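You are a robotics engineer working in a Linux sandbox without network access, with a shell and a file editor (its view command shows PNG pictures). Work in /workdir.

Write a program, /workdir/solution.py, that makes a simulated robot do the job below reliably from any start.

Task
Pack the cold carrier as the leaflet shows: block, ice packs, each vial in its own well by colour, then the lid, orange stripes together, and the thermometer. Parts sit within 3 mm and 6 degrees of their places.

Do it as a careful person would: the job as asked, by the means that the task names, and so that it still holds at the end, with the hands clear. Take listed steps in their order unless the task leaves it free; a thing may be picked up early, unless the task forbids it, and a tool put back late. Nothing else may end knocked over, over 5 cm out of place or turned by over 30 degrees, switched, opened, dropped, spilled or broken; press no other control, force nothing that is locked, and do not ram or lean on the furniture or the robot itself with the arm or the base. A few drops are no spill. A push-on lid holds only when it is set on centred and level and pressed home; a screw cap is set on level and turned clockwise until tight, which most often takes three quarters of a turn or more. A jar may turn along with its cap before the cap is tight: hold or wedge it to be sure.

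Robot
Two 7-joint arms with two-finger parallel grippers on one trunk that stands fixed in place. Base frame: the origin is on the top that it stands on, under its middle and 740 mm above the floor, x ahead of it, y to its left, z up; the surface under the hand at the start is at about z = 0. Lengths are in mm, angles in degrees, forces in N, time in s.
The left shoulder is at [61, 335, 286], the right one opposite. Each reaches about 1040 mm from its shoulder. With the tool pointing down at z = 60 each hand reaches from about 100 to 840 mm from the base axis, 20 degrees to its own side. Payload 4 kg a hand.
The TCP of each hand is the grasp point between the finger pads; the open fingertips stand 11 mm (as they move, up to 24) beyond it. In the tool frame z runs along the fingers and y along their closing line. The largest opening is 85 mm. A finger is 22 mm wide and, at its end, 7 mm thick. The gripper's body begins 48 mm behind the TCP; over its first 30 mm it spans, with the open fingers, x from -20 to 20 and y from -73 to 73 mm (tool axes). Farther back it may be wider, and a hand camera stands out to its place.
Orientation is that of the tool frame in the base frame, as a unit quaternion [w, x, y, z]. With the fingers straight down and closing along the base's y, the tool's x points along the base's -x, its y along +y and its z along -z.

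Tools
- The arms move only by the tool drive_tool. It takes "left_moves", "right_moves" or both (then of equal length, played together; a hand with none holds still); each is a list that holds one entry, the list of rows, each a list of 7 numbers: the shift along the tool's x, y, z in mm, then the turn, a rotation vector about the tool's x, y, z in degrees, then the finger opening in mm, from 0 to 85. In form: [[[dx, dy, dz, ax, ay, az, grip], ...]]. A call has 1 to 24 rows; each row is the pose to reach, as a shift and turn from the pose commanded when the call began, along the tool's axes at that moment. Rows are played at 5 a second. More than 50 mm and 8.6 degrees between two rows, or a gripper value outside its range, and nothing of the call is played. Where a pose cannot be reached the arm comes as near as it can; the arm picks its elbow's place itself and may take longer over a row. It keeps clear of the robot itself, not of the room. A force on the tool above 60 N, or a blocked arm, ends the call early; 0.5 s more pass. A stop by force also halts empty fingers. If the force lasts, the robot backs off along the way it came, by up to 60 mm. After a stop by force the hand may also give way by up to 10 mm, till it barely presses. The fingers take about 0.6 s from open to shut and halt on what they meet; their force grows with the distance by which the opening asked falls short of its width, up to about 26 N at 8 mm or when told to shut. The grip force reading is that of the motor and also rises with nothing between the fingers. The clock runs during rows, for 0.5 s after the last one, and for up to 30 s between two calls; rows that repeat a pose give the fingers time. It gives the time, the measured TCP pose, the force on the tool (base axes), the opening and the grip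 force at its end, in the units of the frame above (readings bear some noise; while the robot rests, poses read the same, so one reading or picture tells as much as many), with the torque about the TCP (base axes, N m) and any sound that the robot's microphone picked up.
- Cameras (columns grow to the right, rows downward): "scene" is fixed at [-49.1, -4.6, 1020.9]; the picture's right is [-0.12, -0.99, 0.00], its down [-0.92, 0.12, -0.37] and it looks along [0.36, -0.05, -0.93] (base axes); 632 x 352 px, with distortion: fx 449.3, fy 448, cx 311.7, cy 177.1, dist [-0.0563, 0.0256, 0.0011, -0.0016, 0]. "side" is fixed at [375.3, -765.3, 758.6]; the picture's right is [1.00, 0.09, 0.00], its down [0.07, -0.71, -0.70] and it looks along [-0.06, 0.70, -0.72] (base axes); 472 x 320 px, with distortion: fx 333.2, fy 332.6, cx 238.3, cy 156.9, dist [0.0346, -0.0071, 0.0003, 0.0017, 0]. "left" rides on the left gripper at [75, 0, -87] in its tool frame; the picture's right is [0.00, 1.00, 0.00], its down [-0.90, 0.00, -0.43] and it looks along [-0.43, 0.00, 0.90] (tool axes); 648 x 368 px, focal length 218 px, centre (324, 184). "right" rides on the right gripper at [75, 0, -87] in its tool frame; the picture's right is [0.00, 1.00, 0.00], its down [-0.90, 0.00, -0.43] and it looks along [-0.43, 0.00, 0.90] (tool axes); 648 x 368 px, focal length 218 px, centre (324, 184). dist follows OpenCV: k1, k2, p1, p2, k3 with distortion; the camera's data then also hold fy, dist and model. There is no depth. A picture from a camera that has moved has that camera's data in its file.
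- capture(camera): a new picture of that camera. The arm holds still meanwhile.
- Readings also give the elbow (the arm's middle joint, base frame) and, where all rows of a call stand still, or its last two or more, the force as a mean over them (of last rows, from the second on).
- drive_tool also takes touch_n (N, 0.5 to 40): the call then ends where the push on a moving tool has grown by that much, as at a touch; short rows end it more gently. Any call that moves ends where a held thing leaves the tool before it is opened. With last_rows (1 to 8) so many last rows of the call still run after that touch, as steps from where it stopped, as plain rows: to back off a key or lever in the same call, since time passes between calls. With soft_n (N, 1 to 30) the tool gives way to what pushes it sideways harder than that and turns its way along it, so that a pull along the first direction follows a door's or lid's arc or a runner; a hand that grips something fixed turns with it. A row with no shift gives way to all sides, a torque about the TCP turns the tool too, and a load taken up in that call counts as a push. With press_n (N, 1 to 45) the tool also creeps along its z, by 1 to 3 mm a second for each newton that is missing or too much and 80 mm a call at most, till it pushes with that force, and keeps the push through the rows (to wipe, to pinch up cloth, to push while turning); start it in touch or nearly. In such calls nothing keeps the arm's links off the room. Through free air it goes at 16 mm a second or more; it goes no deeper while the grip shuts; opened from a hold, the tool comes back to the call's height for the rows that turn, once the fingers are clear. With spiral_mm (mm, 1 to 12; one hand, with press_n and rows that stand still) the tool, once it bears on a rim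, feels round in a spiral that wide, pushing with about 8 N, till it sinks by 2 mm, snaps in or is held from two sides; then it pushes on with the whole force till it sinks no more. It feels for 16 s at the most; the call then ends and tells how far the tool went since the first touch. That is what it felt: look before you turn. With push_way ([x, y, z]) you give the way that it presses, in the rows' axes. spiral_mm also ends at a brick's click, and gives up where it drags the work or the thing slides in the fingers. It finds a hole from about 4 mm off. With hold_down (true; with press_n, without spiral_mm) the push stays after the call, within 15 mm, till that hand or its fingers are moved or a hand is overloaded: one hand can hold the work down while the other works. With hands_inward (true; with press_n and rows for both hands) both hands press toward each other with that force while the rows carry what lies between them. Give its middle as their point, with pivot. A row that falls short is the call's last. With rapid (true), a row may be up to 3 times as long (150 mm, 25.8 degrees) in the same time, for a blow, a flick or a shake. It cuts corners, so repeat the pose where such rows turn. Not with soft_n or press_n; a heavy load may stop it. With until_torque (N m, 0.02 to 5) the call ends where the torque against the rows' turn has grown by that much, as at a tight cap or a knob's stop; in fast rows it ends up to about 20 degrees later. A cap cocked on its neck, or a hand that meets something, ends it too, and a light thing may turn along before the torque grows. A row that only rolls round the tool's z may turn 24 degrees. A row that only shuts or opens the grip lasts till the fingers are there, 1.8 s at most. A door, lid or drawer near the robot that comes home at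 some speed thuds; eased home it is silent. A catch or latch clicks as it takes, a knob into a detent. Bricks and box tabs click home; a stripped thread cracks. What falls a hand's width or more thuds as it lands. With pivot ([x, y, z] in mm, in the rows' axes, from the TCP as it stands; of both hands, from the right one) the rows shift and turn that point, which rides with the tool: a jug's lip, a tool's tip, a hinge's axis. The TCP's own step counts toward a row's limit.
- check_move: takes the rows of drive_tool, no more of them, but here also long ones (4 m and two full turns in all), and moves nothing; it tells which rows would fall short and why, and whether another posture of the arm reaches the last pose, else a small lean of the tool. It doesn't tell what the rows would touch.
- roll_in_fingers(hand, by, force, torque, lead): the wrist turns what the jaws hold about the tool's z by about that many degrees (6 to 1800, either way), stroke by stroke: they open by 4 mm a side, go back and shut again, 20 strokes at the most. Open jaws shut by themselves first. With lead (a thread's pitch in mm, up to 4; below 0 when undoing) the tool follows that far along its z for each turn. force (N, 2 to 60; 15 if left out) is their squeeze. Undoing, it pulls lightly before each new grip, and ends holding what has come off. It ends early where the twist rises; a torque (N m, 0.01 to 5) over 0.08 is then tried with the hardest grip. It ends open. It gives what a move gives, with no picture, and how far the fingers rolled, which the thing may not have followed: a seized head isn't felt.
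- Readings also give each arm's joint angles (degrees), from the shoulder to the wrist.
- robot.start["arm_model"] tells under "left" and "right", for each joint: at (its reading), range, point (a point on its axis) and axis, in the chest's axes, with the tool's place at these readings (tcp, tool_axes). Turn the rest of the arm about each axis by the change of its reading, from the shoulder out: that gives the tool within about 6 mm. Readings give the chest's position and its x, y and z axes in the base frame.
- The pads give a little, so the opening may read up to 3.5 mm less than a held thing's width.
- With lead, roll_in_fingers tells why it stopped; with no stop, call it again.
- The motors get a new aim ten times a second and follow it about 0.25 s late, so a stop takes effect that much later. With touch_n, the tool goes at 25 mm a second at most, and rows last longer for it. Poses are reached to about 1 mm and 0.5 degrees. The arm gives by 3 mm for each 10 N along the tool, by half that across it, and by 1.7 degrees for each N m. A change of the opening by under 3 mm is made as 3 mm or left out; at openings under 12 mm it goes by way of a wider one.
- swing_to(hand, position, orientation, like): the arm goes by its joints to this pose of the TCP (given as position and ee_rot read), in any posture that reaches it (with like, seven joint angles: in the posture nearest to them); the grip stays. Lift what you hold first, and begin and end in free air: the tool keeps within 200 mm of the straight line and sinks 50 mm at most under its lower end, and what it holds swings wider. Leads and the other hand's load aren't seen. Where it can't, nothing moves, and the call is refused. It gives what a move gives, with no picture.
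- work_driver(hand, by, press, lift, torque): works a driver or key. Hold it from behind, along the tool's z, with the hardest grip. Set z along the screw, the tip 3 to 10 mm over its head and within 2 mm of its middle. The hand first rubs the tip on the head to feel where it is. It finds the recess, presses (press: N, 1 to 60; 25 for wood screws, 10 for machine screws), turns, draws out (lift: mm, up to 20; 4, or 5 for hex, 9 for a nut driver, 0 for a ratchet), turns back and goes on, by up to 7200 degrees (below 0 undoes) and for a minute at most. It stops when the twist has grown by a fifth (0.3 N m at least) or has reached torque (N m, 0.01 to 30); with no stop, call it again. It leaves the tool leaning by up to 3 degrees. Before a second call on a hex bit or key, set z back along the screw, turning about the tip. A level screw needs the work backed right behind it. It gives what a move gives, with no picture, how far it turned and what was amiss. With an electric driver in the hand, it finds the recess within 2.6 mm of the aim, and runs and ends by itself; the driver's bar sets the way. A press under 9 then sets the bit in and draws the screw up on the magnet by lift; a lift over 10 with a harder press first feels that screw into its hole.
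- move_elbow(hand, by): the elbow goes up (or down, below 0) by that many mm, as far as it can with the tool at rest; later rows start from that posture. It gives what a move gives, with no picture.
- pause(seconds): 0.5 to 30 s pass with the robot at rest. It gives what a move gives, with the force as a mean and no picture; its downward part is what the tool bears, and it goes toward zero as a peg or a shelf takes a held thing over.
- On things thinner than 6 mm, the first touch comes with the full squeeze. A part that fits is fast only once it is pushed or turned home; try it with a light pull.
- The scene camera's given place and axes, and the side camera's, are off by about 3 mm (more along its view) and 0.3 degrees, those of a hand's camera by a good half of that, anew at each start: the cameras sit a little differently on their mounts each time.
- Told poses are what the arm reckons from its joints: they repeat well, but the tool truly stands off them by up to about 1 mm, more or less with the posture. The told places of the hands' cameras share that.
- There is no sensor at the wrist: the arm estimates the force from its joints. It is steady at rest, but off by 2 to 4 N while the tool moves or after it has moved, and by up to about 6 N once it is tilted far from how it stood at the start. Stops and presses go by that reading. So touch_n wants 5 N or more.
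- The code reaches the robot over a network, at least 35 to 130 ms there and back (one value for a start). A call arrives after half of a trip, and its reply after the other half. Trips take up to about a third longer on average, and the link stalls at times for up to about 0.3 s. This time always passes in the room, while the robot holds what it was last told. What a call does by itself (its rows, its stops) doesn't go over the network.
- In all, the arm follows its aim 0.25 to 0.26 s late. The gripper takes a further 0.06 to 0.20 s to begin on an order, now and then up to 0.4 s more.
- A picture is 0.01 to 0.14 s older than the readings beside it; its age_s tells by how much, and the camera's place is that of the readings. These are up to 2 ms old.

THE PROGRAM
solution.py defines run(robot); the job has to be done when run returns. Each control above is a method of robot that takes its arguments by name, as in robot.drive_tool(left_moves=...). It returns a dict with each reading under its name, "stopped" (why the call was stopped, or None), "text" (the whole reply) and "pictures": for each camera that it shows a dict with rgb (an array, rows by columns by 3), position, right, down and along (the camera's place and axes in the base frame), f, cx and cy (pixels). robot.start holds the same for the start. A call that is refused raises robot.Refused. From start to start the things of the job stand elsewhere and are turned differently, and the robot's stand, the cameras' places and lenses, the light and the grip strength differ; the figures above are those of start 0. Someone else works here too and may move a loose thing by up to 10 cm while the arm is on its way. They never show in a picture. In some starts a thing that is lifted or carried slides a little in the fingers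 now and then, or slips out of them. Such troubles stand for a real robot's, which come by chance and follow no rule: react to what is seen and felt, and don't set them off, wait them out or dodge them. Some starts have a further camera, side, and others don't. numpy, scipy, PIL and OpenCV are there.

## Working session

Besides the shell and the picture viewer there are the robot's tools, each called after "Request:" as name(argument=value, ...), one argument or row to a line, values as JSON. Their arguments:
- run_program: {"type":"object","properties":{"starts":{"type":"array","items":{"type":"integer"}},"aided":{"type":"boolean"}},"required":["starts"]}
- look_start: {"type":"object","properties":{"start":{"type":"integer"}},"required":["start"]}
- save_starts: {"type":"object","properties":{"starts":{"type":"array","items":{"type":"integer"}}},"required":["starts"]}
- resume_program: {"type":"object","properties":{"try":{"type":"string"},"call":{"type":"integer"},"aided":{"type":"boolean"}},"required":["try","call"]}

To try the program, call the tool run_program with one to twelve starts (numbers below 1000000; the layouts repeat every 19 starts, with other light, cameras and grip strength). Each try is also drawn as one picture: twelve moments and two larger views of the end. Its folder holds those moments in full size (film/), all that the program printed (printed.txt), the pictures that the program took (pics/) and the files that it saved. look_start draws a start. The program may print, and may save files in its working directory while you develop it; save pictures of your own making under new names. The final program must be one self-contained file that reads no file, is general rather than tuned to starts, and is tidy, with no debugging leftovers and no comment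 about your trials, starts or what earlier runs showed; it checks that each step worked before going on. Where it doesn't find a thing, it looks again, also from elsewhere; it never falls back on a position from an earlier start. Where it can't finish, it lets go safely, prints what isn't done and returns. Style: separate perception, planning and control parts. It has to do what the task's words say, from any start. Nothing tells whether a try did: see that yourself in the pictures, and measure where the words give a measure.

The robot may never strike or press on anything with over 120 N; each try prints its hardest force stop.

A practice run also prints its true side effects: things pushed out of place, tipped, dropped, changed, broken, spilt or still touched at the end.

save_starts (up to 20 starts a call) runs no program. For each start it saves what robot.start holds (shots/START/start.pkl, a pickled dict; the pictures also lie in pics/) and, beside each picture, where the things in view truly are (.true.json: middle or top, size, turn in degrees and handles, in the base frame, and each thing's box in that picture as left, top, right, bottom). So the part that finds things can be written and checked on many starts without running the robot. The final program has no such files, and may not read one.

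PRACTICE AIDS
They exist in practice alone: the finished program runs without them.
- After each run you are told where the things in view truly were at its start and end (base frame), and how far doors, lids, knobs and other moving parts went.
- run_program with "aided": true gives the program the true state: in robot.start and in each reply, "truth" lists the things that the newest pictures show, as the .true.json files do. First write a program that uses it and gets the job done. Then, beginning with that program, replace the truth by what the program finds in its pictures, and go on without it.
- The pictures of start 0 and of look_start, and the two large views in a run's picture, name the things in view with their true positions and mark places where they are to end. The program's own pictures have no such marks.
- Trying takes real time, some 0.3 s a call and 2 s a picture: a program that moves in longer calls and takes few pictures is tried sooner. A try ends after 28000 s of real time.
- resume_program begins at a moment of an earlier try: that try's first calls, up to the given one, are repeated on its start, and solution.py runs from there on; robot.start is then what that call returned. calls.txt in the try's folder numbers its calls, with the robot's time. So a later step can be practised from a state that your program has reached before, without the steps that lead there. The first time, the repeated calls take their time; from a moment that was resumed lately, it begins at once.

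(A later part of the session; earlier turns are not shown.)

```bash
cd /workdir && cat src/d_scene.py
```

```text
TABLE = (50, 680, -620, 640)
FREE = (20, 20, 20, 20, 20, 20)
LEVEL = (20, 20, 10, 0.1, 0.1, 20)
ON_TABLE = (20, 20, 1, 0.1, 0.1, 20)
RESTING = (20, 20, 0.15, 0.1, 0.1, 20)


def around(point, reach):
    """The part of the table within reach of a point, as (x0, x1, y0, y1)."""
    return (max(point[0] - reach, TABLE[0] - 60), point[0] + reach,
            point[1] - reach, point[1] + reach)


def about_middle(shape, pose, rotation):
    """The pose after a turn, given in the base frame's axes, about the shape's middle."""
    middle = carry(pose, shape.middle)
    return shift(*middle) @ rotation @ shift(*-middle) @ pose


def levelled(shape, pose):
    """The pose laid flat on the face that it nearly rests on; None if it clearly leans."""
    faces = np.vstack([np.eye(3), -np.eye(3)])
    if shape.round:
        faces = np.array([[0, 0, 1], [0, 0, -1], unit(pose[2, :3] * [1, 1, 0])])
    up = pose[:3, :3] @ faces[(faces @ pose[2, :3]).argmax()]
    if up[2] < np.cos(np.radians(14)):
        return None
    return about_middle(shape, pose, turn(*np.degrees(np.cross(up, [0, 0, 1]))))


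def appearance(shape, pose):
    """The shape whose edges are to be looked for at that pose."""
    return DIAL if shape is THERMOMETER and tilt(pose) < 14 else shape


def cap_end_up(pose, views, others):
    """A lying vial's pose with z toward the cap, which is the end that looks like the label."""
    shape = VIALS["white"]
    bands = spots([0], [0], (3.5, 6, 8, 19, 25, 31, 42, 44, 46.5))
    contrast = np.zeros((2, 2))
    for view in views:
        points = carry(pose, bands)
        aside = np.cross(np.cross(pose[:3, 2], view.eye - points), pose[:3, 2])
        points += 6 * unit(aside)
        shown = (view.shows(points) & ~view.hidden(points, others)).reshape(3, 3)
        seen = np.log(view.colours(view.rgb, points) + 5).reshape(3, 3, 3)
        if shown.any(axis=1).all():
            low, label, high = (band[part].mean(axis=0) for band, part in zip(seen, shown))
            contrast += [[norm(low - label), 1], [norm(high - label), 1]]
    if contrast[0, 0] >= contrast[1, 0]:
        return pose
    return pose @ shift(z=shape.height) @ turn(x=180)


def read_dial(pose, views):
    """The thermometer's pose, centred on its dark hub and turned as its red needle tells; None
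    if the face isn't seen."""
    angles = np.radians(np.arange(360))
    rays = np.column_stack([np.cos(angles), np.sin(angles), np.zeros(360)])
    face = spots(*[np.arange(-4, 4.1, 0.2)] * 2, [HUB_HEIGHT])
    hubs, redness = [], []
    for view in views:
        sight = view.eye - carry(pose, face.mean(axis=0))
        if (unit(sight) @ pose[:3, 2] < 0.5 or norm(sight) > 260
                or not view.shows(carry(pose, face.mean(axis=0) + 10 * rays)).all()):
            continue
        dark = -view.colours(view.channels, carry(pose, face))[:, 0]
        weights = np.maximum(dark - np.percentile(dark, 96), 0) + 1e-6
        hubs.append(weights @ face / weights.sum())
        for radius in np.arange(3.5, 9.1, 0.5):
            seen = view.colours(view.channels, carry(pose, hubs[-1] + radius * rays))
            seen = seen[:, 1] - 0.5 * seen[:, 0]
            redness.append(seen - np.median(seen))
    if not hubs or np.mean(redness, axis=0).max() < 8:
        return None
    peak = np.mean(redness, axis=0)
    peak = np.maximum(peak - 0.6 * peak.max(), 0)
    return pose @ shift(*np.mean(hubs, axis=0)[:2]) @ turn(z=heading(peak @ rays) - NEEDLE_ANGLE)


def measure_load(load, views, opening, down):
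    """The pose of a thing in the fingers, from views in the tool's frame; None if not seen.

    The pads fix it along their closing line. It can only turn about that line and slide on them,
    most likely in the direction down, and it may have done so just before the last view.
    """
    shape = CLOSE_UPS.get(load.shape, load.shape)
    pinch = np.array([0, 0, fingertip(opening) - 6])
    pivot = carry(inv(load.pose), pinch)
    down = unit(down * [1, 0, 1])
    across = np.cross([0, 1, 0], down)
    freedom = np.append(np.abs(down) + [0.1, 0.3, 0.1], [0.1, 0.8, 0.1])

    def oddness(aside, sunk, angle):
        return (np.minimum(0.025 * aside ** 2, 0.12) + np.maximum(0.002 * sunk, -0.01 * sunk)
                + np.minimum(0.007 * np.abs(angle), 0.12))

    expected = judge(shape, load.pose, views[-1:], [])[2]

    def support(pose, view):
        edges, colour, length = judge(shape, pose, [view], [], held=True)
        return edges * min(1, colour + 0.25) * min(1, (length + 20) / (expected + 1))

    def rate(guess):
        pose = fit(shape, guess, views[-1:], [], freedom, (2.5, 2, 1.5, 1.5), pivot)
        slid = carry(pose, pivot) - pinch
        earlier = max(support(pose, views[0]), support(load.pose, views[0]))
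        return ((support(pose, views[-1]) + earlier) / 2
                - oddness(slid @ across, slid @ down, apart(pose, load.pose)[1]), pose)

    moves = spots(np.arange(-6, 6.1, 1.5), np.arange(-4.5, 15.1, 1.5), np.arange(-40, 41, 2.5))
    slides = np.tile(np.eye(4), (len(moves), 1, 1))
    slides[:, :3, :3] = Rotation.from_rotvec(moves[:, 2:] * [0, 1, 0], degrees=True).as_matrix()
    slides[:, :3, 3] = pinch + moves[:, :2] @ [across, down]
    slides = slides @ shift(*-pinch) @ load.pose
    scores = rate_edges(shape, slides, views[-1:], 1.5) - oddness(*moves.T)
    rated = [rate(guess) for guess in (load.pose, *best_apart(slides, scores, 10, 2, shape)[0])]
    score, pose = max(rated, key=lambda pair: pair[0])
    measure_load.scores = rated[0], max(rated[1:], key=lambda pair: pair[0])
    return pose if score > 0.12 else None


class Scene:
    """Where the things are, as far as the pictures have shown it."""

    def __init__(self):
        shapes = {"base": BASE, "leaflet": LEAFLET, "lid": LID, "first board": BOARD,
                  "second board": BOARD, "block": BLOCK, "first ice pack": ICE_PACK,
                  "second ice pack": ICE_PACK}
        shapes.update({f"{colour} vial": shape for colour, shape in VIALS.items()
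                       if colour != "white"})
        shapes.update({"thermometer": THERMOMETER, "white vial": VIALS["white"]})
        self.things = {name: Thing(name, shape) for name, shape in shapes.items()}
        self.holes = []  # places where a board has, or may have, a hole

    def known(self, *left_out):
        return [thing for thing in self.things.values()
                if thing.pose is not None and thing not in left_out]

    def missing(self):
        return [thing for thing in self.things.values() if thing.pose is None]

    def seat(self, name):
        """The pose in which a part is to end, from that of the part that takes it."""
        seat, support, _ = STEPS[name]
        carrier, holder = self.things["base"].pose, self.things[support]
        if support in STEPS and holder.pose is not None:
            options = [holder.pose @ turned @ inv(STEPS[support].seat)
                       for turned in symmetries(holder.shape)]
            carrier = min(options, key=lambda option: apart(option, carrier)[1])
        return carrier @ seat

    def is_seated(self, name):
        """Whether a part sits all the way down in its own hole."""
        thing, support = self.things[name], STEPS[name].support
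        if thing.pose is None or (support in STEPS and not self.is_seated(support)):
            return False
        seat, top = self.seat(name), np.array([0, 0, thing.shape.height])
        pose = min((thing.pose @ turned for turned in symmetries(thing.shape)),
                   key=lambda pose: apart(pose, seat)[1])
        off = carry(pose, top) - carry(seat, top)
        return (norm(off[:2]) < 5 and abs(off[2]) < 2.8
                and apart(pose, seat)[1] < (16 if thing.shape.round else 5))

    def needle_error(self):
        """How far the thermometer is turned from the way that the leaflet shows."""
        turned = inv(self.seat("thermometer")) @ self.things["thermometer"].pose
        return heading(turned[:, 0])

    def is_done(self, name):
        thing = self.things[name]
        return self.is_seated(name) and not (thing.turn_known and abs(self.needle_error()) > 3.5)

    def ground(self, places, thing):
        """The height of what a thing would rest on at each place."""
        heights = np.zeros(len(places))
        for other in self.known(thing):
            if other.shape.reach > max(50, 0.9 * thing.shape.reach) and tilt(other.pose) < 10:
                own = carry(inv(other.pose), places)
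                for solid in other.shape.solids:
                    own[:, 2] = solid.middle[2]
                    over = (solid.distance(own) < 0) & (solid.half[:2].min() > 20)
                    heights = np.maximum(heights, over * (other.pose[2, 3] + solid.top))
        return heights

    def way_to_rest(self, thing, pose):
        """How far a level pose is above the nearest height at which the thing can rest there."""
        shape, middle = thing.shape, carry(pose, thing.shape.middle)
        ground = self.ground(middle[None], thing)[0]
        if 45 < tilt(pose) < 135:
            return carry(pose, shape.skin)[:, 2].min() - ground
        feet = [ground] + [ground - sink for sink in shape.sinks if ground > 10]
        if thing.name in STEPS and self.in_carrier(middle):
            feet.append(self.seat(thing.name)[2, 3])
        return min(middle[2] - shape.middle[2] - np.array(feet), key=abs)

    def places(self, thing, views, area, step):
        """Points a step apart on the surfaces of the area, where the thing might be."""
        shape = thing.shape
        places = spots(np.arange(area[0], area[1] + step, step),
                       np.arange(area[2], area[3] + step, step), [0])
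        for twin in self.known(thing):
            if twin.shape is shape:
                places = places[norm(places[:, :2] - twin.middle[:2], axis=1) > 0.9 * shape.girth]
        for place in thing.refuted:
            places = places[norm(places[:, :2] - place[:2], axis=1) > 30]
        if thing.name in STEPS:
            seated = thing.name == "lid" and self.is_seated("lid")
            places[:, 2] = thing.pose[2, 3] if seated else self.ground(places, thing)
        if shape.reach < 80:
            busy = rate_places(shape, places + [0, 0, 15], views)
            places = places[busy >= 0.4 * busy.max()]
        return places

    def guesses(self, thing, tilts, places, step):
        """The poses in which the thing rests with one of the tilts at one of the places."""
        if thing.shape is LEAFLET:
            rests = np.array([turn(z=yaw) @ LEAFLET_STANCE for yaw in range(-12, 13, 4)])
        else:
            rests = stances(thing.shape, tilts, step)
        poses = np.repeat(rests, len(places), axis=0)
        poses[:, :3, 3] += np.tile(places, (len(rests), 1))
        standing = (poses[:, 2, 2] > 0.99) & (poses[:, 2, 3] > 10)
        return np.vstack([poses[~standing]] + [shift(z=-sink) @ poses[standing]
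                                               for sink in thing.shape.sinks])

    def fits(self, thing, guess, views):
        """Fits the thing freely and as resting level; gives each pose with its head start."""
        shape, others = appearance(thing.shape, guess), self.known(thing)
        if len(thing.shape.rests) == 1:
            return [(0, fit(shape, guess, views, others, ON_TABLE))]
        free = guess if shape is DIAL else fit(shape, guess, views, others, FREE)
        flats = [flat for flat in (levelled(shape, free), levelled(shape, guess)) if flat is not None]
        if not flats:
            return [(0, free)]
        shape = appearance(shape, flats[0])
        level = fit(shape, flats[0], views, others, LEVEL, (3, 2, 1.5, 1.5))
        sink = self.way_to_rest(thing, level)
        if shape.reach < 50 and abs(sink) < 7:
            level = fit(shape, shift(z=-sink) @ level, views, others, RESTING, (3, 2, 1.5, 1.5))
        if thing.shape is THERMOMETER and abs(free[2, 2]) > 0.9:  # its mirroring side feigns a lean
            return [(0.08, level)]
        return [(0, free), (0.08 if tilt(level) > 45 else 0.03, level)]

    def rate(self, thing, guess, views, bare):
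        """Fits the thing from a guess; gives how well the pictures bear it out, and the pose.

        A small thing outside the carrier has to show in the bare views, which lack the edges
        of all other things; it has to stand out from its surroundings and be mostly in sight.
        """
        shape, others, rated = thing.shape, self.known(thing), []
        for bonus, pose in self.fits(thing, guess, views):
            alone = shape.reach < 50 and not self.in_carrier(carry(pose, shape.middle))
            edges, colour, _ = judge(appearance(shape, pose), pose, bare if alone else views, others)
            if alone:
                edges -= 2 * max(0, clutter(shape, pose, bare) - 0.04)
                edges *= min(1, exposure(shape, pose, views, others) / 0.6)
            rated.append(((edges + bonus) * min(1, colour + 0.25) * self.has_room(thing, pose), pose))
        return max(rated, key=lambda pair: pair[0])

    def in_carrier(self, point):
        base = self.things["base"].pose
        return base is not None and (np.abs(carry(inv(base), point))[:2] < BASE.solids[0].half[:2]).all()

    def has_room(self, thing, pose):
        """Whether the thing can have that pose without being in the table or in another thing."""
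        shape = thing.shape
        if shape is LEAFLET:
            return True
        skin, middle = carry(pose, shape.skin), carry(pose, shape.middle)
        top = skin[skin[:, 2] > skin[:, 2].max() - 3]
        for other in self.known(thing):
            if abs(other.shape.reach - shape.reach) < 5 and norm(other.middle - middle) < 0.8 * shape.girth:
                return False
            if other.shape.reach > shape.reach + 10:
                own = carry(inv(other.pose), top)
                gaps = np.min([solid.distance(own) for solid in other.shape.solids], axis=0)
                if gaps.min() < -5 or gaps.max() < 6:
                    return False
        return skin[:, 2].min() > -5

    def find(self, thing, views, area, hints=()):
        """Looks for the thing in the area and at the hinted poses; tells if it was found."""
        shape = thing.shape
        others = self.known(thing)
        bare = [view.without(others) for view in views]
        step = np.clip(round(shape.reach / 6), 5, 20)
        rated = [(1.1 * score, pose) for score, pose in
                 (self.rate(thing, hint, views, bare) for hint in hints)]
        if area and thing.name in STEPS and self.things["base"].pose is not None:
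            x, y = self.seat(thing.name)[:2, 3]
            if area[0] < x < area[1] and area[2] < y < area[3]:
                rated.append(self.rate(thing, self.seat(thing.name), views, bare))
        places = self.places(thing, bare, area, step) if area else None
        for tilts in shape.rests if area else ():
            freedom = (ON_TABLE if len(shape.rests) == 1 else
                       LEVEL if tilts is shape.rests[0] else FREE)
            guesses = self.guesses(thing, tilts, places, step)
            rated += [self.rate(thing, pose, views, bare)
                      for pose in search(shape, guesses, bare, step, freedom)]
            if max(score for score, _ in rated) > shape.sure:
                break
        self.rated = rated
        score, pose = max(rated, key=lambda pair: pair[0])
        if score < 0.7 * shape.sure:
            return False
        if shape in VIALS.values() and tilt(pose) > 25:
            pose = cap_end_up(pose, views, others)
        if shape.round and 3 < tilt(pose) < 177:
            pose = pose @ turn(z=heading(pose[2]))
        needle = read_dial(pose, views) if shape is THERMOMETER and tilt(pose) < 60 else None
        thing.pose, thing.turn_known = pose if needle is None else needle, needle is not None
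        thing.doubtful = score < shape.sure
        return True

    def lose(self, thing):
        thing.last_place, thing.pose = thing.middle, None

    def refute(self, thing):
        """Notes that a thing is not where it seemed to be."""
        if thing.doubtful:
            thing.refuted.append(thing.middle)
        self.lose(thing)

    def follow_carrier(self, views):
        """Finds the carrier again, with all that is in it; tells if it was found."""
        seated = [self.things[name] for name in STEPS if self.is_seated(name)]
        lead = self.things["lid" if self.is_seated("lid") else "base"]
        before = lead.pose
        if not self.find(lead, views, around(lead.middle, 120), [before]):
            return False
        if apart(lead.pose, before)[1] > 90:  # it looks much the same from either end
            self.find(lead, views, None, [lead.pose @ turn(z=180)])
        if apart(lead.pose, before)[1] > 90:
            lead.pose = lead.pose @ turn(z=180)
        for thing in seated + [self.things["base"]]:
            if thing is not lead:
                thing.pose = lead.pose @ inv(before) @ thing.pose
        return True

    def refine_block(self, views):
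        """Measures where the seated block lies within the play of its pocket."""
        block = self.things["block"]
        pose = fit(BLOCK, self.seat("block"), views, self.known(block), (1, 1, 1, 0.1, 0.1, 1))
        block.pose = pose if max(apart(pose, self.seat("block"))) < 2.5 else self.seat("block")

    def review(self, views, *left_out):
        """Notes which of the other parts in the views have been moved."""
        for thing in self.known(*left_out):
            if thing.name not in STEPS or self.is_seated(thing.name):
                continue
            others = self.known(thing)
            if judge(thing.shape, thing.pose, views, others)[2] < 6 * thing.shape.reach:
                continue
            bare = [view.without(others) for view in views]
            if self.rate(thing, thing.pose, views, bare)[0] < 0.5 * thing.shape.sure:
                before = thing.pose
                if self.find(thing, views, around(thing.middle, 120)) and thing.doubtful:
                    thing.pose = before

    def find_missing(self, views):
        for thing in self.missing():
            if self.find(thing, views, TABLE) and thing.shape is BOARD:
                self._tell_boards_apart(views)
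            if thing.shape is ICE_PACK and thing.pose is not None:
                self.holes += list(carry(thing.pose, spots([0], (-20, 20), [0])))

    def _tell_boards_apart(self, views):
        """Gives the holes and the post to the board, and the end of it, that shows them best."""
        boards = [thing for thing in self.known() if thing.shape is BOARD]
        if len(boards) == 2:
            options = [(board, board.pose @ turn(z=yaw)) for board in boards for yaw in (0, 180)]
            board, pose = max(options, key=lambda option: judge(
                VIAL_HOLES, option[1], views, self.known(option[0]))[0])
            board.shape, board.pose = VIAL_BOARD, pose
            self.holes += [carry(pose, hole.middle) for hole, _ in VIAL_BOARD.marks]
```

```bash
cd /workdir && cat src/e_planning.py src/f_control.py
```

```text
# ======================================================================================
# Planning
# ======================================================================================

SHOULDERS = {"left": np.array([58, 333, 286]), "right": np.array([58, -333, 286])}
UPPER_ARM, FOREARM, HAND_LENGTH = 420.8, 314.4, 309.5
DOWN = np.diag([-1.0, 1, -1, 1])
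ROW_SHIFT, ROW_TURN = 44, 7.5
TRAVEL_MARGIN, TRAVEL_HEIGHT = 10, 95
# By how much the fingers may open beyond a thing's width: (cost, gap).
PICK_GAPS, RELEASE_GAPS = ((0, 22), (6, 15), (16, 10)), ((0, 14), (4, 9))
STAND = Thing("stand", Shape([cylinder(100, 0, 125), cylinder(76, 0, 800), Prism(90, 60, 0, 60, 130, x=40)]
                             + [cylinder(104, 0, 340, 60, y) for y in (-330, 330)]), np.eye(4))
WALL = Shape([Prism(40, 1600, 0, 0, 500, x=20)])
IDLE_HAND = Shape([cylinder(220, -20, 360)])


def tool_pose(point, yaw=180, lean=0):
    """The tool pointing down at a point, with its camera on the far side unless turned."""
    return shift(*point) @ turn(z=yaw) @ DOWN @ turn(y=lean)


def raised(pose, by):
    return shift(z=by) @ pose


def glide(start, goal, long_way=False, spacing=ROW_SHIFT):
    """Poses along the straight line to the goal, turning about the vertical either way round."""
    def lean_and_yaw(pose):
        axis = np.cross([0, 0, -1], pose[:3, 2])
        lean = unit(axis) * np.degrees(np.arctan2(norm(axis), -pose[2, 2]))
        return np.append(lean, heading((turn(*-lean) @ pose @ DOWN)[:, 0]))

    first, way = lean_and_yaw(start), goal[:3, 3] - start[:3, 3]
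    change = lean_and_yaw(goal) - first
    change[3] = wrap(change[3]) - long_way * np.copysign(360, wrap(change[3]))
    count = int(np.ceil(max(norm(way) / spacing, (norm(change[:3]) + abs(change[3])) / ROW_TURN, 1)))
    return [shift(*(start[:3, 3] + part * way)) @ turn(*(first + part * change)[:3])
            @ turn(z=first[3] + part * change[3]) @ DOWN for part in np.arange(1, count + 1) / count]


def posture(hand, poses):
    """With the elbow up: the wrist's distance from the shoulder, its bend, and its roll, which
    has its limits at 0 and 360."""
    span = poses[..., :3, 3] - HAND_LENGTH * poses[..., :3, 2] - SHOULDERS[hand]
    distance, outward = norm(span, axis=-1, keepdims=True), unit(span)
    along = (UPPER_ARM ** 2 - FOREARM ** 2 + distance ** 2) / (2 * distance)
    upward = unit([0, 0, 1] - outward * outward[..., 2:])
    elbow = along * outward + np.sqrt(np.maximum(UPPER_ARM ** 2 - along ** 2, 0)) * upward
    forearm = np.einsum("...ij,...i->...j", poses[..., :3, :3], unit(elbow - span))
    x, y, z = np.moveaxis(forearm, -1, 0)
    bend, roll = np.degrees([np.arccos(np.clip(-z, -1, 1)), np.arctan2(y, x)])
    return distance[..., 0], bend, roll % 360


def sweep(hand, start, goal, height):
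    """Poses from start to goal that straighten the hand and carry it round the shoulder."""
    def bearing_radius_roll(pose):
        wrist = (pose[:3, 3] - HAND_LENGTH * pose[:3, 2] - SHOULDERS[hand])[:2]
        return np.clip([heading(wrist), norm(wrist), posture(hand, pose)[2]],
                       [-180, 290, 25], [180, 560, 335])

    stations = [tool_pose((*carry(turn(z=bearing), np.array([radius, 0, 0]))[:2]
                           + SHOULDERS[hand][:2], height), bearing + roll)
                for bearing, radius, roll
                in np.linspace(bearing_radius_roll(start), bearing_radius_roll(goal), 5)]
    return [pose for first, last in itertools.pairwise([start, *stations, goal])
            for pose in glide(first, last)]


def strain(hand, poses):
    """How awkward each pose is for the arm; infinite where it is out of reach."""
    distance, bend, roll = posture(hand, poses)
    lean = np.degrees(np.arccos(np.clip(-poses[..., 2, 2], -1, 1)))
    twist = np.abs(roll - 180)
    across = -np.sign(SHOULDERS[hand][1]) * poses[..., 1, 3]
    cost = (lean + 0.05 * twist + 0.08 * np.maximum(across, 0) + np.maximum(twist - 125, 0)
            + 0.5 * (np.maximum(290 - distance, 0) + np.maximum(distance - 660, 0))
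            + np.maximum(bend - 100, 0) + 2 * np.maximum(30 - bend, 0))
    within = (distance > 255) & (distance < 715) & (bend < 112) & (twist < 158) & (lean < 65)
    return np.where(within, cost, np.inf)


def can_pass(hand, path):
    """Whether the wrist stays in reach and off the limit of its roll along a path."""
    distance, bend, roll = posture(hand, np.array(path))
    return (248 < distance.min() and distance.max() < 725 and bend.max() < 115
            and np.abs(np.diff(roll)).max(initial=0) < 90)


@functools.lru_cache
def hand_balls(opening):
    """Balls in the tool frame that cover the hand, with more margin away from the fingertips."""
    points = []
    for piece in finger_pieces(opening):
        rim = piece[len(piece) // 2:]
        for first, last in zip(rim, np.roll(rim, 1, axis=0)):
            count = int(norm(last - first) / (4 if len(rim) == 4 else 8)) + 1
            edge = np.linspace(first, last, count, endpoint=False)
            points += [edge * [across, 1, 1] for across in np.linspace(-1, 1, 5)]
    points = np.vstack(points)
    body = np.array([(0, 0, z, 56) for z in range(-115, -330, -35)]
                    + [(82, 0, -98, 36), (62, 0, -140, 42)])
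    return (np.vstack([points, body[:, :3]]),
            np.append(0.3 + 0.06 * (fingertip(opening) - points[:, 2]), body[:, 3]))


def clearance(poses, opening, obstacles, load=None):
    """The least gap between the hand, with its load, and the table or an obstacle; and the
    least height above the table."""
    points, radii = hand_balls(round(opening))
    if load:
        points = np.vstack([points, carry(load.pose, load.shape.skin)])
        radii = np.append(radii, np.zeros(len(load.shape.skin)))
    points, radii = carry(np.array(poses), points).reshape(-1, 3), np.tile(radii, len(poses))
    gap = height = (points[:, 2] - radii).min()
    for thing in obstacles:
        near = np.flatnonzero(norm(points - thing.middle, axis=1) - radii < thing.shape.reach + 25)
        if len(near):
            own = carry(inv(thing.pose), points[near])
            gap = min(gap, *((solid.distance(own) - radii[near]).min() for solid in thing.shape.solids))
    return gap, height


@dataclass(eq=False)
class Grasp:
    pose: np.ndarray  # of the tool, in the thing's frame
    width: float
    cost: float
    askew: np.ndarray = None  # the tool's pose before the closing fingers have turned the thing

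    @property
    def approach(self):
        return self.pose if self.askew is None else self.askew

    def skewed(self, axis, angle):
        """The grasp, approached with a turn about an axis through the pinch."""
        pinch = carry(self.pose, np.array([0, 0, fingertip(self.width) - 4]))
        askew = shift(*pinch) @ turn(*angle * axis) @ shift(*-pinch) @ self.pose
        return Grasp(self.pose, self.width, self.cost + 2 * abs(angle), askew)


def pinches(frame, width, leans, beyond, aside=0.0, cost=0.0):
    """Grasps that close along the frame's y and lean about it.

    The frame's origin comes to lie that far behind the fingertips and aside of their middle.
    """
    return [Grasp(frame @ DOWN @ turn(y=side * lean) @ shift(-side * aside, 0, beyond - fingertip(width))
                  @ turn(z=flip), width, cost)
            for lean in leans for side in ((1, -1) if lean else (1,)) for flip in (0, 180)]


@functools.lru_cache
def grasps_of(shape):
    """All the ways to take a shape. The dear ones are for a thing that has fallen over, or leave
    the camera looking at a round thing end on, which hides how it leans in the fingers."""
    across, lengthwise, sideways = turn(z=90), turn(x=90), turn(y=90)
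    if shape is LID:
        sets = [(shift(z=85), 16, (0,), 12), (shift(z=85), 16, (10, 20, 30), 9)]
    elif shape is BLOCK:
        sets = [(shift(z=38), 54, (0,), 8.5), (shift(z=38), 54, (10, 20), 6),
                (shift(36, 0, 30), 54, (45, 90, 135), 8, 0, 60),
                (shift(36, 0, 12), 54, (45, 135), 8, 0, 60), (shift(z=4), 54, (180,), 6, 0, 60),
                *[(shift(0, 16 * side, 21) @ turn(x=-90 * side), 42, (0, 25, 45), 9, 0, 60)
                  for side in (-1, 1)]]
    elif shape is ICE_PACK:
        sets = [(shift(z=58) @ across, 18, (0,), 6.5), (shift(z=58) @ across, 18, (10, 20), 5),
                (shift(z=58) @ across, 18, (20, 30), 2, 0, 5),
                (shift(0, 19, 59) @ across, 18, (45,), 3, 0, 20),
                (shift(0, 20, 33) @ across, 18, (90,), 6, 0, 30),
                (shift(z=54), 56, (0, 15, 30), 10, 0, 25),
                (shift(z=56), 56, (35, 45, 55), 5, 5.5, 25),
                (shift(z=33) @ sideways, 56, (0,), 5, 0, 30),
                (shift(z=33) @ lengthwise @ sideways, 66, (0,), 5, 0, 40)]
    elif shape is THERMOMETER:
        sets = [(shift(z=43), 32, (0,), 6.5), (shift(z=43), 32, (10,), 5),
                (shift(z=44), 32, (20, 35, 45, 55), 3.2, -3.5),
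                (shift(z=39.2), 32, (125, 135, 145), 3.2, 3.5),
                (shift(z=41), 32, (180,), 3.5, 0, 40),
                (shift(10.5, 0, 41.7) @ sideways @ across, 12.5, (0,), 5.5, 0, 30)]
    else:
        sets = [(shift(z=42), 13, (0, 10), 9), (shift(z=43), 13, (20, 30), 7),
                (shift(z=44), 13, (40, 50), 4, 0, 5), (shift(z=44.5), 13, (35, 45, 55), 3.7, 7.3, 10),
                (shift(z=8), 13, (135,), 4, 0, 10), (shift(z=25), 13, (90,), 5, 0, 20),
                (shift(z=44), 13, (90,), 4.5, 0, 30), (shift(z=5), 13, (90,), 4.5, 0, 30),
                *[(shift(z=z), 13, (90 + 45 * side,), 3.7, -7.3 * side, 45)
                  for z in (12, 25, 38) for side in (-1, 1)],
                *[(shift(z=25) @ lengthwise, 50, (0,), 4.5, aside, 40 + abs(aside))
                  for aside in (-7, 0, 7)],
                *[(shift(z=25) @ lengthwise, 50, (lean,), beyond, aside, 55)
                  for lean, beyond in ((7.5, 3), (15, 1.6)) for aside in (-3.5, -7)]]
    found = {}
    for turned, grasp in itertools.product(symmetries(shape), sum((pinches(*s) for s in sets), [])):
        pose = turned @ grasp.pose
        end_on = shape.round and abs(unit((pose @ CAMERA_MOUNT)[:3, 3] - shape.middle)[2]) > 0.88
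        found.setdefault(pose_key(pose), Grasp(pose, grasp.width, grasp.cost + 30 * end_on))
    return list(found.values())


def pose_key(pose):
    return (np.round(pose, 2) + 0.0).tobytes()


@dataclass
class Transfer:
    """A way to bring a thing to a target with one grasp."""
    cost: float
    hand: str
    grasp: Grasp
    pick: np.ndarray
    opening: float
    place: np.ndarray
    release: float


class Planner:
    """Chooses grasps, viewpoints and routes that keep clear of what the scene holds."""

    def __init__(self, scene):
        self.scene = scene
        self.failures = []    # (hand, tool pose) of what has gone wrong before
        self.dazzled = set()  # the hands whose cameras are overexposed

    def obstacles(self, hand, *left_out):
        leaflet = self.scene.things["leaflet"].pose
        wall = Thing("wall", WALL, shift(700 if leaflet is None else leaflet[0, 3] + 170))
        idle = Thing("idle hand", IDLE_HAND, shift(*parking("left" if hand == "right" else "right")[:3, 3]))
        return self.scene.known(*left_out) + [STAND, wall, idle]

    def routes(self, hand, start, goal, opening, load=None):
        """Paths that rise, cross and sink to the goal: straight across, the lowest first, and
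        then round the shoulder."""
        obstacles = self.obstacles(hand)
        far = norm(goal[:2, 3] - start[:2, 3]) > 130 or apart(start, goal)[1] > 40

        def crossings():
            for extra in (0, 20, 45, 80, 130):
                height = max(start[2, 3], goal[2, 3]) + extra
                first, last = (raised(pose, height - pose[2, 3]) for pose in (start, goal))
                for long_way in (False, True):
                    crossing = glide(first, last, long_way)
                    if not far or clearance([first] + crossing, opening, [], load)[1] >= TRAVEL_HEIGHT:
                        yield first, crossing
            for extra, height in itertools.product((45, 0, 90), (230, 310)):
                first, last = (raised(pose, extra * (pose[2, 3] < 250)) for pose in (start, goal))
                yield first, sweep(hand, first, last, height)

        for first, crossing in crossings():
            rise = glide(start, first) + [first] if first[2, 3] > start[2, 3] + 5 else []
            sink = crossing[-1:] + glide(crossing[-1], goal) if crossing[-1][2, 3] > goal[2, 3] + 5 else []
            path = rise + crossing[:-1] + (crossing[-1:] + sink if sink else [goal])
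            if (can_pass(hand, [start] + path)
                    and clearance([first] + crossing, opening, obstacles, load)[0] >= TRAVEL_MARGIN):
                yield path

    def in_the_clear(self, hand, pose, opening, load=None):
        """The pose, raised as little as it takes to be clear of everything; None if it can't be."""
        obstacles = self.obstacles(hand)
        for extra in (0, 15, 30, 50, 75, 105):
            higher = raised(pose, extra)
            if (can_pass(hand, [higher]) and 12 < posture(hand, higher)[2] < 348
                    and clearance([higher], opening, obstacles, load)[0] >= TRAVEL_MARGIN + 3):
                return higher
        return None

    def beside(self, hand, pose, spread, opening, load=None):
        """Viewpoints to the sides of a pose, the most useful first."""
        sideways = unit(pose[:3, 1] * [1, 1, 0])
        options = []
        for cost, angle in ((0, 0), (0, 180), (150, 90), (150, -90)):
            place = pose[:3, 3] + carry(turn(z=angle), spread * sideways)
            for twist in (0, 20, -20, 40, -40):
                moved = shift(*place) @ turn(z=twist) @ shift(*-pose[:3, 3]) @ pose
                moved = self.in_the_clear(hand, moved, opening, load)
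                if moved is not None and abs(posture(hand, moved)[2] - posture(hand, pose)[2]) < 90:
                    options.append((cost + abs(twist) + moved[2, 3] + min(strain(hand, moved), 100), moved))
                    break
        return [moved for _, moved in sorted(options, key=lambda option: option[0])]

    def viewpoint(self, hand, point, distance, like=DOWN @ turn(z=180)):
        """A handy pose of the open hand that looks at a point from a distance, turned much like
        another pose; None if there is none."""
        poses = np.array([tool_pose(point, yaw, lean) @ shift(z=-distance)
                          for yaw in range(0, 360, 30) for lean in (0, -20, 20, -35, 35)])
        costs = strain(hand, poses) + 30 * (1 - poses[:, :2, 0] @ unit(like[:2, 0]))
        for index in np.argsort(costs)[:20]:
            pose = self.in_the_clear(hand, poses[index], 85) if costs[index] < np.inf else None
            if pose is not None:
                return pose
        return None

    def _finger_room(self, hand, pose, width, gaps, obstacles):
        """The cost of the tightness round a pose, and how far the fingers may open there."""
        column = [raised(pose, height) for height in (0, 7, 16, 30, 50)]
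        if not can_pass(hand, column):
            return np.inf, width
        shut = clearance([pose], width, [])[0]
        shut = shut if shut <= -1 else clearance([pose], width, obstacles[1:])[0]
        best = np.inf, width
        for narrowness, gap in gaps if shut > -1 else ():
            spare = min(shut, clearance(column, width + gap, obstacles)[0])
            if spare > -1:
                best = min(best, (narrowness + 4 * max(0, 4 - spare) + 30 * max(0, -spare), width + gap))
            if spare >= min(shut, 4):
                break
        if best[0] < np.inf and self.in_the_clear(hand, raised(pose, 25), best[1]) is None:
            return np.inf, width
        again = sum(hand == tried and max(apart(pose, failed)) < 12 for tried, failed in self.failures)
        return best[0] + 25 * again, best[1]

    def transfers(self, tools, thing, targets, grasps=None):
        """Ways to bring a thing to one of the (pose, cost) targets, the best first.

        tools gives the present pose of each hand that may do it. A thing without a pose is in
        the hand already.
        """
        held, grasps = thing.pose is None, grasps or grasps_of(thing.shape)
        poses, approaches = np.array([(grasp.pose, grasp.approach) for grasp in grasps]).swapaxes(0, 1)
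        places = np.array([pose for pose, _ in targets])[:, None] @ poses
        hands, costs, picks = list(tools), [], {}
        for hand in hands:
            picks[hand] = tools[hand][None] if held else thing.pose @ approaches
            now, then, last = (posture(hand, pose)[2] for pose in (tools[hand], picks[hand], places))
            costs.append([grasp.cost for grasp in grasps] + np.array([[cost] for _, cost in targets])
                         + (0 if held else strain(hand, picks[hand])) + strain(hand, places)
                         + 0.06 * np.abs(then - now) + (0.3 if held else 0.03) * np.abs(last - then)
                         + 100 * (hand in self.dazzled))
        costs, rooms, ready = np.array(costs), {}, []

        def room(hand, pose, grasp, thing_pose, gaps):
            key = hand, pose_key(pose), gaps
            if key not in rooms:
                obstacles = [Thing(thing.name, thing.shape, thing_pose)] + self.obstacles(hand, thing)
                rooms[key] = self._finger_room(hand, pose, grasp.width, gaps, obstacles)
            return rooms[key]

        for flat in np.argsort(costs, axis=None)[:np.isfinite(costs).sum()]:
            while ready and ready[0][0] <= costs.flat[flat]:
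                yield heapq.heappop(ready)[2]
            which, target, index = np.unravel_index(flat, costs.shape)
            hand, grasp, place = hands[which], grasps[index], places[target, index]
            pick = picks[hand][index]
            tight, opening = (0, 0) if held else room(hand, pick, grasp, thing.pose, PICK_GAPS)
            if tight < np.inf:
                cramped, release = room(hand, place, grasp, targets[target][0], RELEASE_GAPS)
                cost = costs.flat[flat] + tight + cramped
                if cost < np.inf:
                    heapq.heappush(ready, (cost, flat, Transfer(cost, hand, grasp, pick, opening, place, release)))
        while ready:
            yield heapq.heappop(ready)[2]

    def free_spots(self, thing, near):
        """Some flat, empty places, well apart, where a thing can be set down; the handiest first.

        The table beyond the left board is not known to be free.
        """
        boards = [other.middle[1] for other in self.scene.known() if other.shape in (BOARD, VIAL_BOARD)]
        places = spots(range(220, 521, 20), range(-500, 501, 20), [0])
        places[:, 2] = self.scene.ground(places, thing)
        room = np.minimum(max(boards + [160]) + 140 - places[:, 1], thing.shape.reach + 70)
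        for offset in spots((-1, 0, 1), (-1, 0, 1), [0]) * (thing.shape.reach + 15):
            room[self.scene.ground(places + offset, thing) != places[:, 2]] = 0
        for hole in self.scene.holes:
            room = np.minimum(room, 2 * norm(places[:, :2] - hole[:2], axis=1))
        for other in self.obstacles("left", thing):
            own = carry(inv(other.pose), places + [0, 0, 10])
            for solid in other.shape.solids:
                if solid is not BOARD.solids[0]:
                    room = np.minimum(room, solid.distance(own))
        room[places[:, 2] > BOARD_TOP + 5] = 0
        merit = room - 0.05 * norm(places[:, :2] - near[:2], axis=1) - 0.1 * np.abs(places[:, 0] - 380)
        chosen = []
        for index in np.argsort(-merit):
            if (not chosen or room[index] > thing.shape.reach + 8) and all(
                    norm(places[index] - place) > 110 for place in chosen):
                chosen.append(places[index])
        return chosen[:5]

    def rests(self, thing, near, tilts):
        """Poses in which a thing can rest at a free spot with one of the tilts."""
        poses = stances(thing.shape, tilts, 2 * np.pi * thing.shape.reach / (1.5 * 7.9))
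        return [shift(*spot) @ pose for spot in self.free_spots(thing, near) for pose in poses]

    def ways_out(self, hand, tool, load, width):
        """Ways to set a load down at a free spot: flat if it can be, else as it hangs."""
        thing, grasp = self.scene.things[load.name], Grasp(inv(load.pose), width, 0)
        rests = [(rest @ turned, 0) for rest in self.rests(thing, tool[:3, 3], thing.shape.steady)
                 for turned in symmetries(thing.shape)]
        yield from itertools.islice(self.transfers({hand: tool}, thing, rests, [grasp]), 0, 12, 4)
        for spot, yaw in itertools.product(self.free_spots(thing, tool[:3, 3]), (180, 90, -90)):
            place = tool_pose(spot, yaw)
            place = raised(place, spot[2] - clearance([place], width, [], load)[1])
            if strain(hand, place) < np.inf:
                yield Transfer(0, hand, grasp, tool, width, place, width + 20)

    def open_grasps(self, hands, thing):
        """The grasps for which there is room, with those that come askew of a fallen thing."""
        obstacles = {hand: [thing] + self.obstacles(hand, thing) for hand in hands}
        angles = (0, 12, -12, 24, -24) if tilt(thing.pose) > 45 else (0,)
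        grasps = [grasp.skewed(thing.pose[2, :3], angle) for grasp in grasps_of(thing.shape)
                  if thing.pose[2] @ grasp.pose[:, 2] < -0.4 for angle in angles]
        return [grasp for grasp in grasps if any(
            self._finger_room(hand, thing.pose @ grasp.approach, grasp.width, PICK_GAPS,
                              obstacles[hand])[0] < np.inf for hand in hands)]

    def detours(self, tools, thing, targets):
        """Ways to lay a thing down afresh at a free spot, if possible so that the next grasp can
        bring it to a target."""
        grasps, stops = self.open_grasps(tools, thing), []
        if not grasps:
            return iter(())
        for rank, tilts in enumerate(thing.shape.steady):
            for rest in self.rests(thing, thing.middle, [tilts]):
                thing.pose, before = rest, thing.pose
                onward = next(self.transfers(tools, thing, targets), None)
                thing.pose = before
                stops += [(rest @ turned, onward.cost if onward else 500 + 200 * rank)
                          for turned in symmetries(thing.shape)]
        return self.transfers(tools, thing, stops, grasps)


def parking(hand):
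    return tool_pose((330, np.copysign(560, SHOULDERS[hand][1]), 320))


# ======================================================================================
# Control
# ======================================================================================


EASY_POSTURE = [0, 5, 0, 95, 0, 80, 0]


class Mishap(Exception):
    """An attempt has gone wrong; the step can be tried again."""


class Unfinished(Exception):
    """The job can't be finished."""


class Arm:
    """One arm with its gripper and its camera, driven in the base frame."""

    def __init__(self, robot, hand):
        self.robot, self.hand = robot, hand
        self.reading = robot.start
        self.bias = np.zeros(3)  # of the position that is read, against that of the camera
        self.lens = np.eye(4)    # the camera's true pose in its told frame
        self.aim = self.pose     # the pose that the present command stands for
        self.order = 85          # the opening that is asked for
        self.load = None         # the thing in the fingers, with its pose in the tool's frame
        self.grasp = None

    @property
    def pose(self):
        w, x, y, z = self.reading[f"{self.hand}_ee_rot"]
        pose = shift(*(self.reading[f"{self.hand}_position"] - self.bias))
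        pose[:3, :3] = Rotation.from_quat([x, y, z, w]).as_matrix()
        return pose

    @property
    def width(self):
        return self.reading[f"{self.hand}_gripper_width"]

    @property
    def opening(self):
        return self.grasp.width if self.load else min(self.order, 85)

    def _rows(self, poses):
        rows, turned = [], np.zeros(3)
        for step in inv(self.aim) @ np.array(poses):
            short = rotation_vector(step)
            turned = min(short, short - 360 * unit(short), key=lambda vector: norm(vector - turned))
            rows.append([*step[:3, 3].tolist(), *turned.tolist(), float(min(self.order, 85))])
        return {f"{self.hand}_moves": [rows]}

    def _drive(self, poses, **options):
        """Plays one call; tells whether the tool has come to its last pose."""
        try:
            self.reading = self.robot.drive_tool(**self._rows(poses), **options)
        except self.robot.Refused as refusal:
            raise Mishap(f"a move was refused: {refusal}") from refusal
        distance, angle = apart(self.pose, poses[-1])
        arrived = not self.reading["stopped"] and distance < 6 and angle < 4 and "press_n" not in options
        miss = inv(poses[-1]) @ self.pose
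        self.aim = (poses[-1] @ shift(*0.65 * miss[:3, 3]) @ turn(*0.4 * rotation_vector(miss))
                    if arrived else self.pose)
        if self.load and abs(self.width - self.grasp.width) > 5:
            raise Mishap(f"the {self.load.name} has slipped")
        return arrived

    def can_follow(self, path):
        rows = path[::-1][::len(path) // 24 + 1][::-1]
        try:
            return "fall short" not in self.robot.check_move(**self._rows(rows))["text"]
        except self.robot.Refused:
            return False

    def follow(self, path):
        path = path + path[-1:]
        for first in range(0, len(path), 23):
            if not self._drive(path[first:first + 23]):
                raise Mishap(f"the {self.hand} arm was stopped on its way")

    def swing(self, pose):
        """Goes by the joints to a pose high over the table, into a posture with the elbow up."""
        x, y, z, w = Rotation.from_matrix(pose[:3, :3]).as_quat().tolist()
        try:
            self.reading = self.robot.swing_to(hand=self.hand, position=pose[:3, 3].tolist(),
                                               orientation=[w, x, y, z], like=EASY_POSTURE)
        except self.robot.Refused as refusal:
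            raise Mishap(f"a swing was refused: {refusal}") from refusal
        self.aim = self.pose

    def rise(self, height):
        self._drive(glide(self.aim, raised(self.aim, height), spacing=20) + [raised(self.aim, height)])

    def lower(self, pose, force, stops=()):
        """Sinks to a pose unless it touches something first; tells whether it did.

        At the heights given as stops it halts, which lets it take out its error.
        """
        for height in (*stops, 0):
            goal = raised(pose, height)
            if height == 0 or goal[2, 3] < self.aim[2, 3] - 3:
                path = glide(self.aim, goal, spacing=max(3.0, apart(self.aim, goal)[0] / 22))
                self._drive(path + path[-1:], touch_n=force)
                if self.reading["stopped"]:
                    return True
        return False

    def press(self, force, **options):
        """Pushes straight down; the push stays till the tool is moved."""
        self._drive([self.aim] * 6, press_n=force, push_way=(-self.aim[2, :3]).tolist(), **options)

    def grip(self, opening):
        self.order = opening
        self._drive([self.aim])

    def take_picture(self):
        """A picture, the camera's told pose and the tool's pose."""
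        picture = self.robot.capture(camera=self.hand)["pictures"][self.hand]
        told = shift(*picture["position"])
        axes = np.column_stack([picture["right"], picture["down"], picture["along"]])
        told[:3, :3] = Rotation.from_matrix(axes).as_matrix()
        tool = told @ inv(CAMERA_MOUNT)
        self.bias += 0.3 * (self.pose - tool)[:3, 3]
        return picture, told, tool

    def look(self):
        picture, told, tool = self.take_picture()
        return View(picture, told @ self.lens, self.width), tool
```

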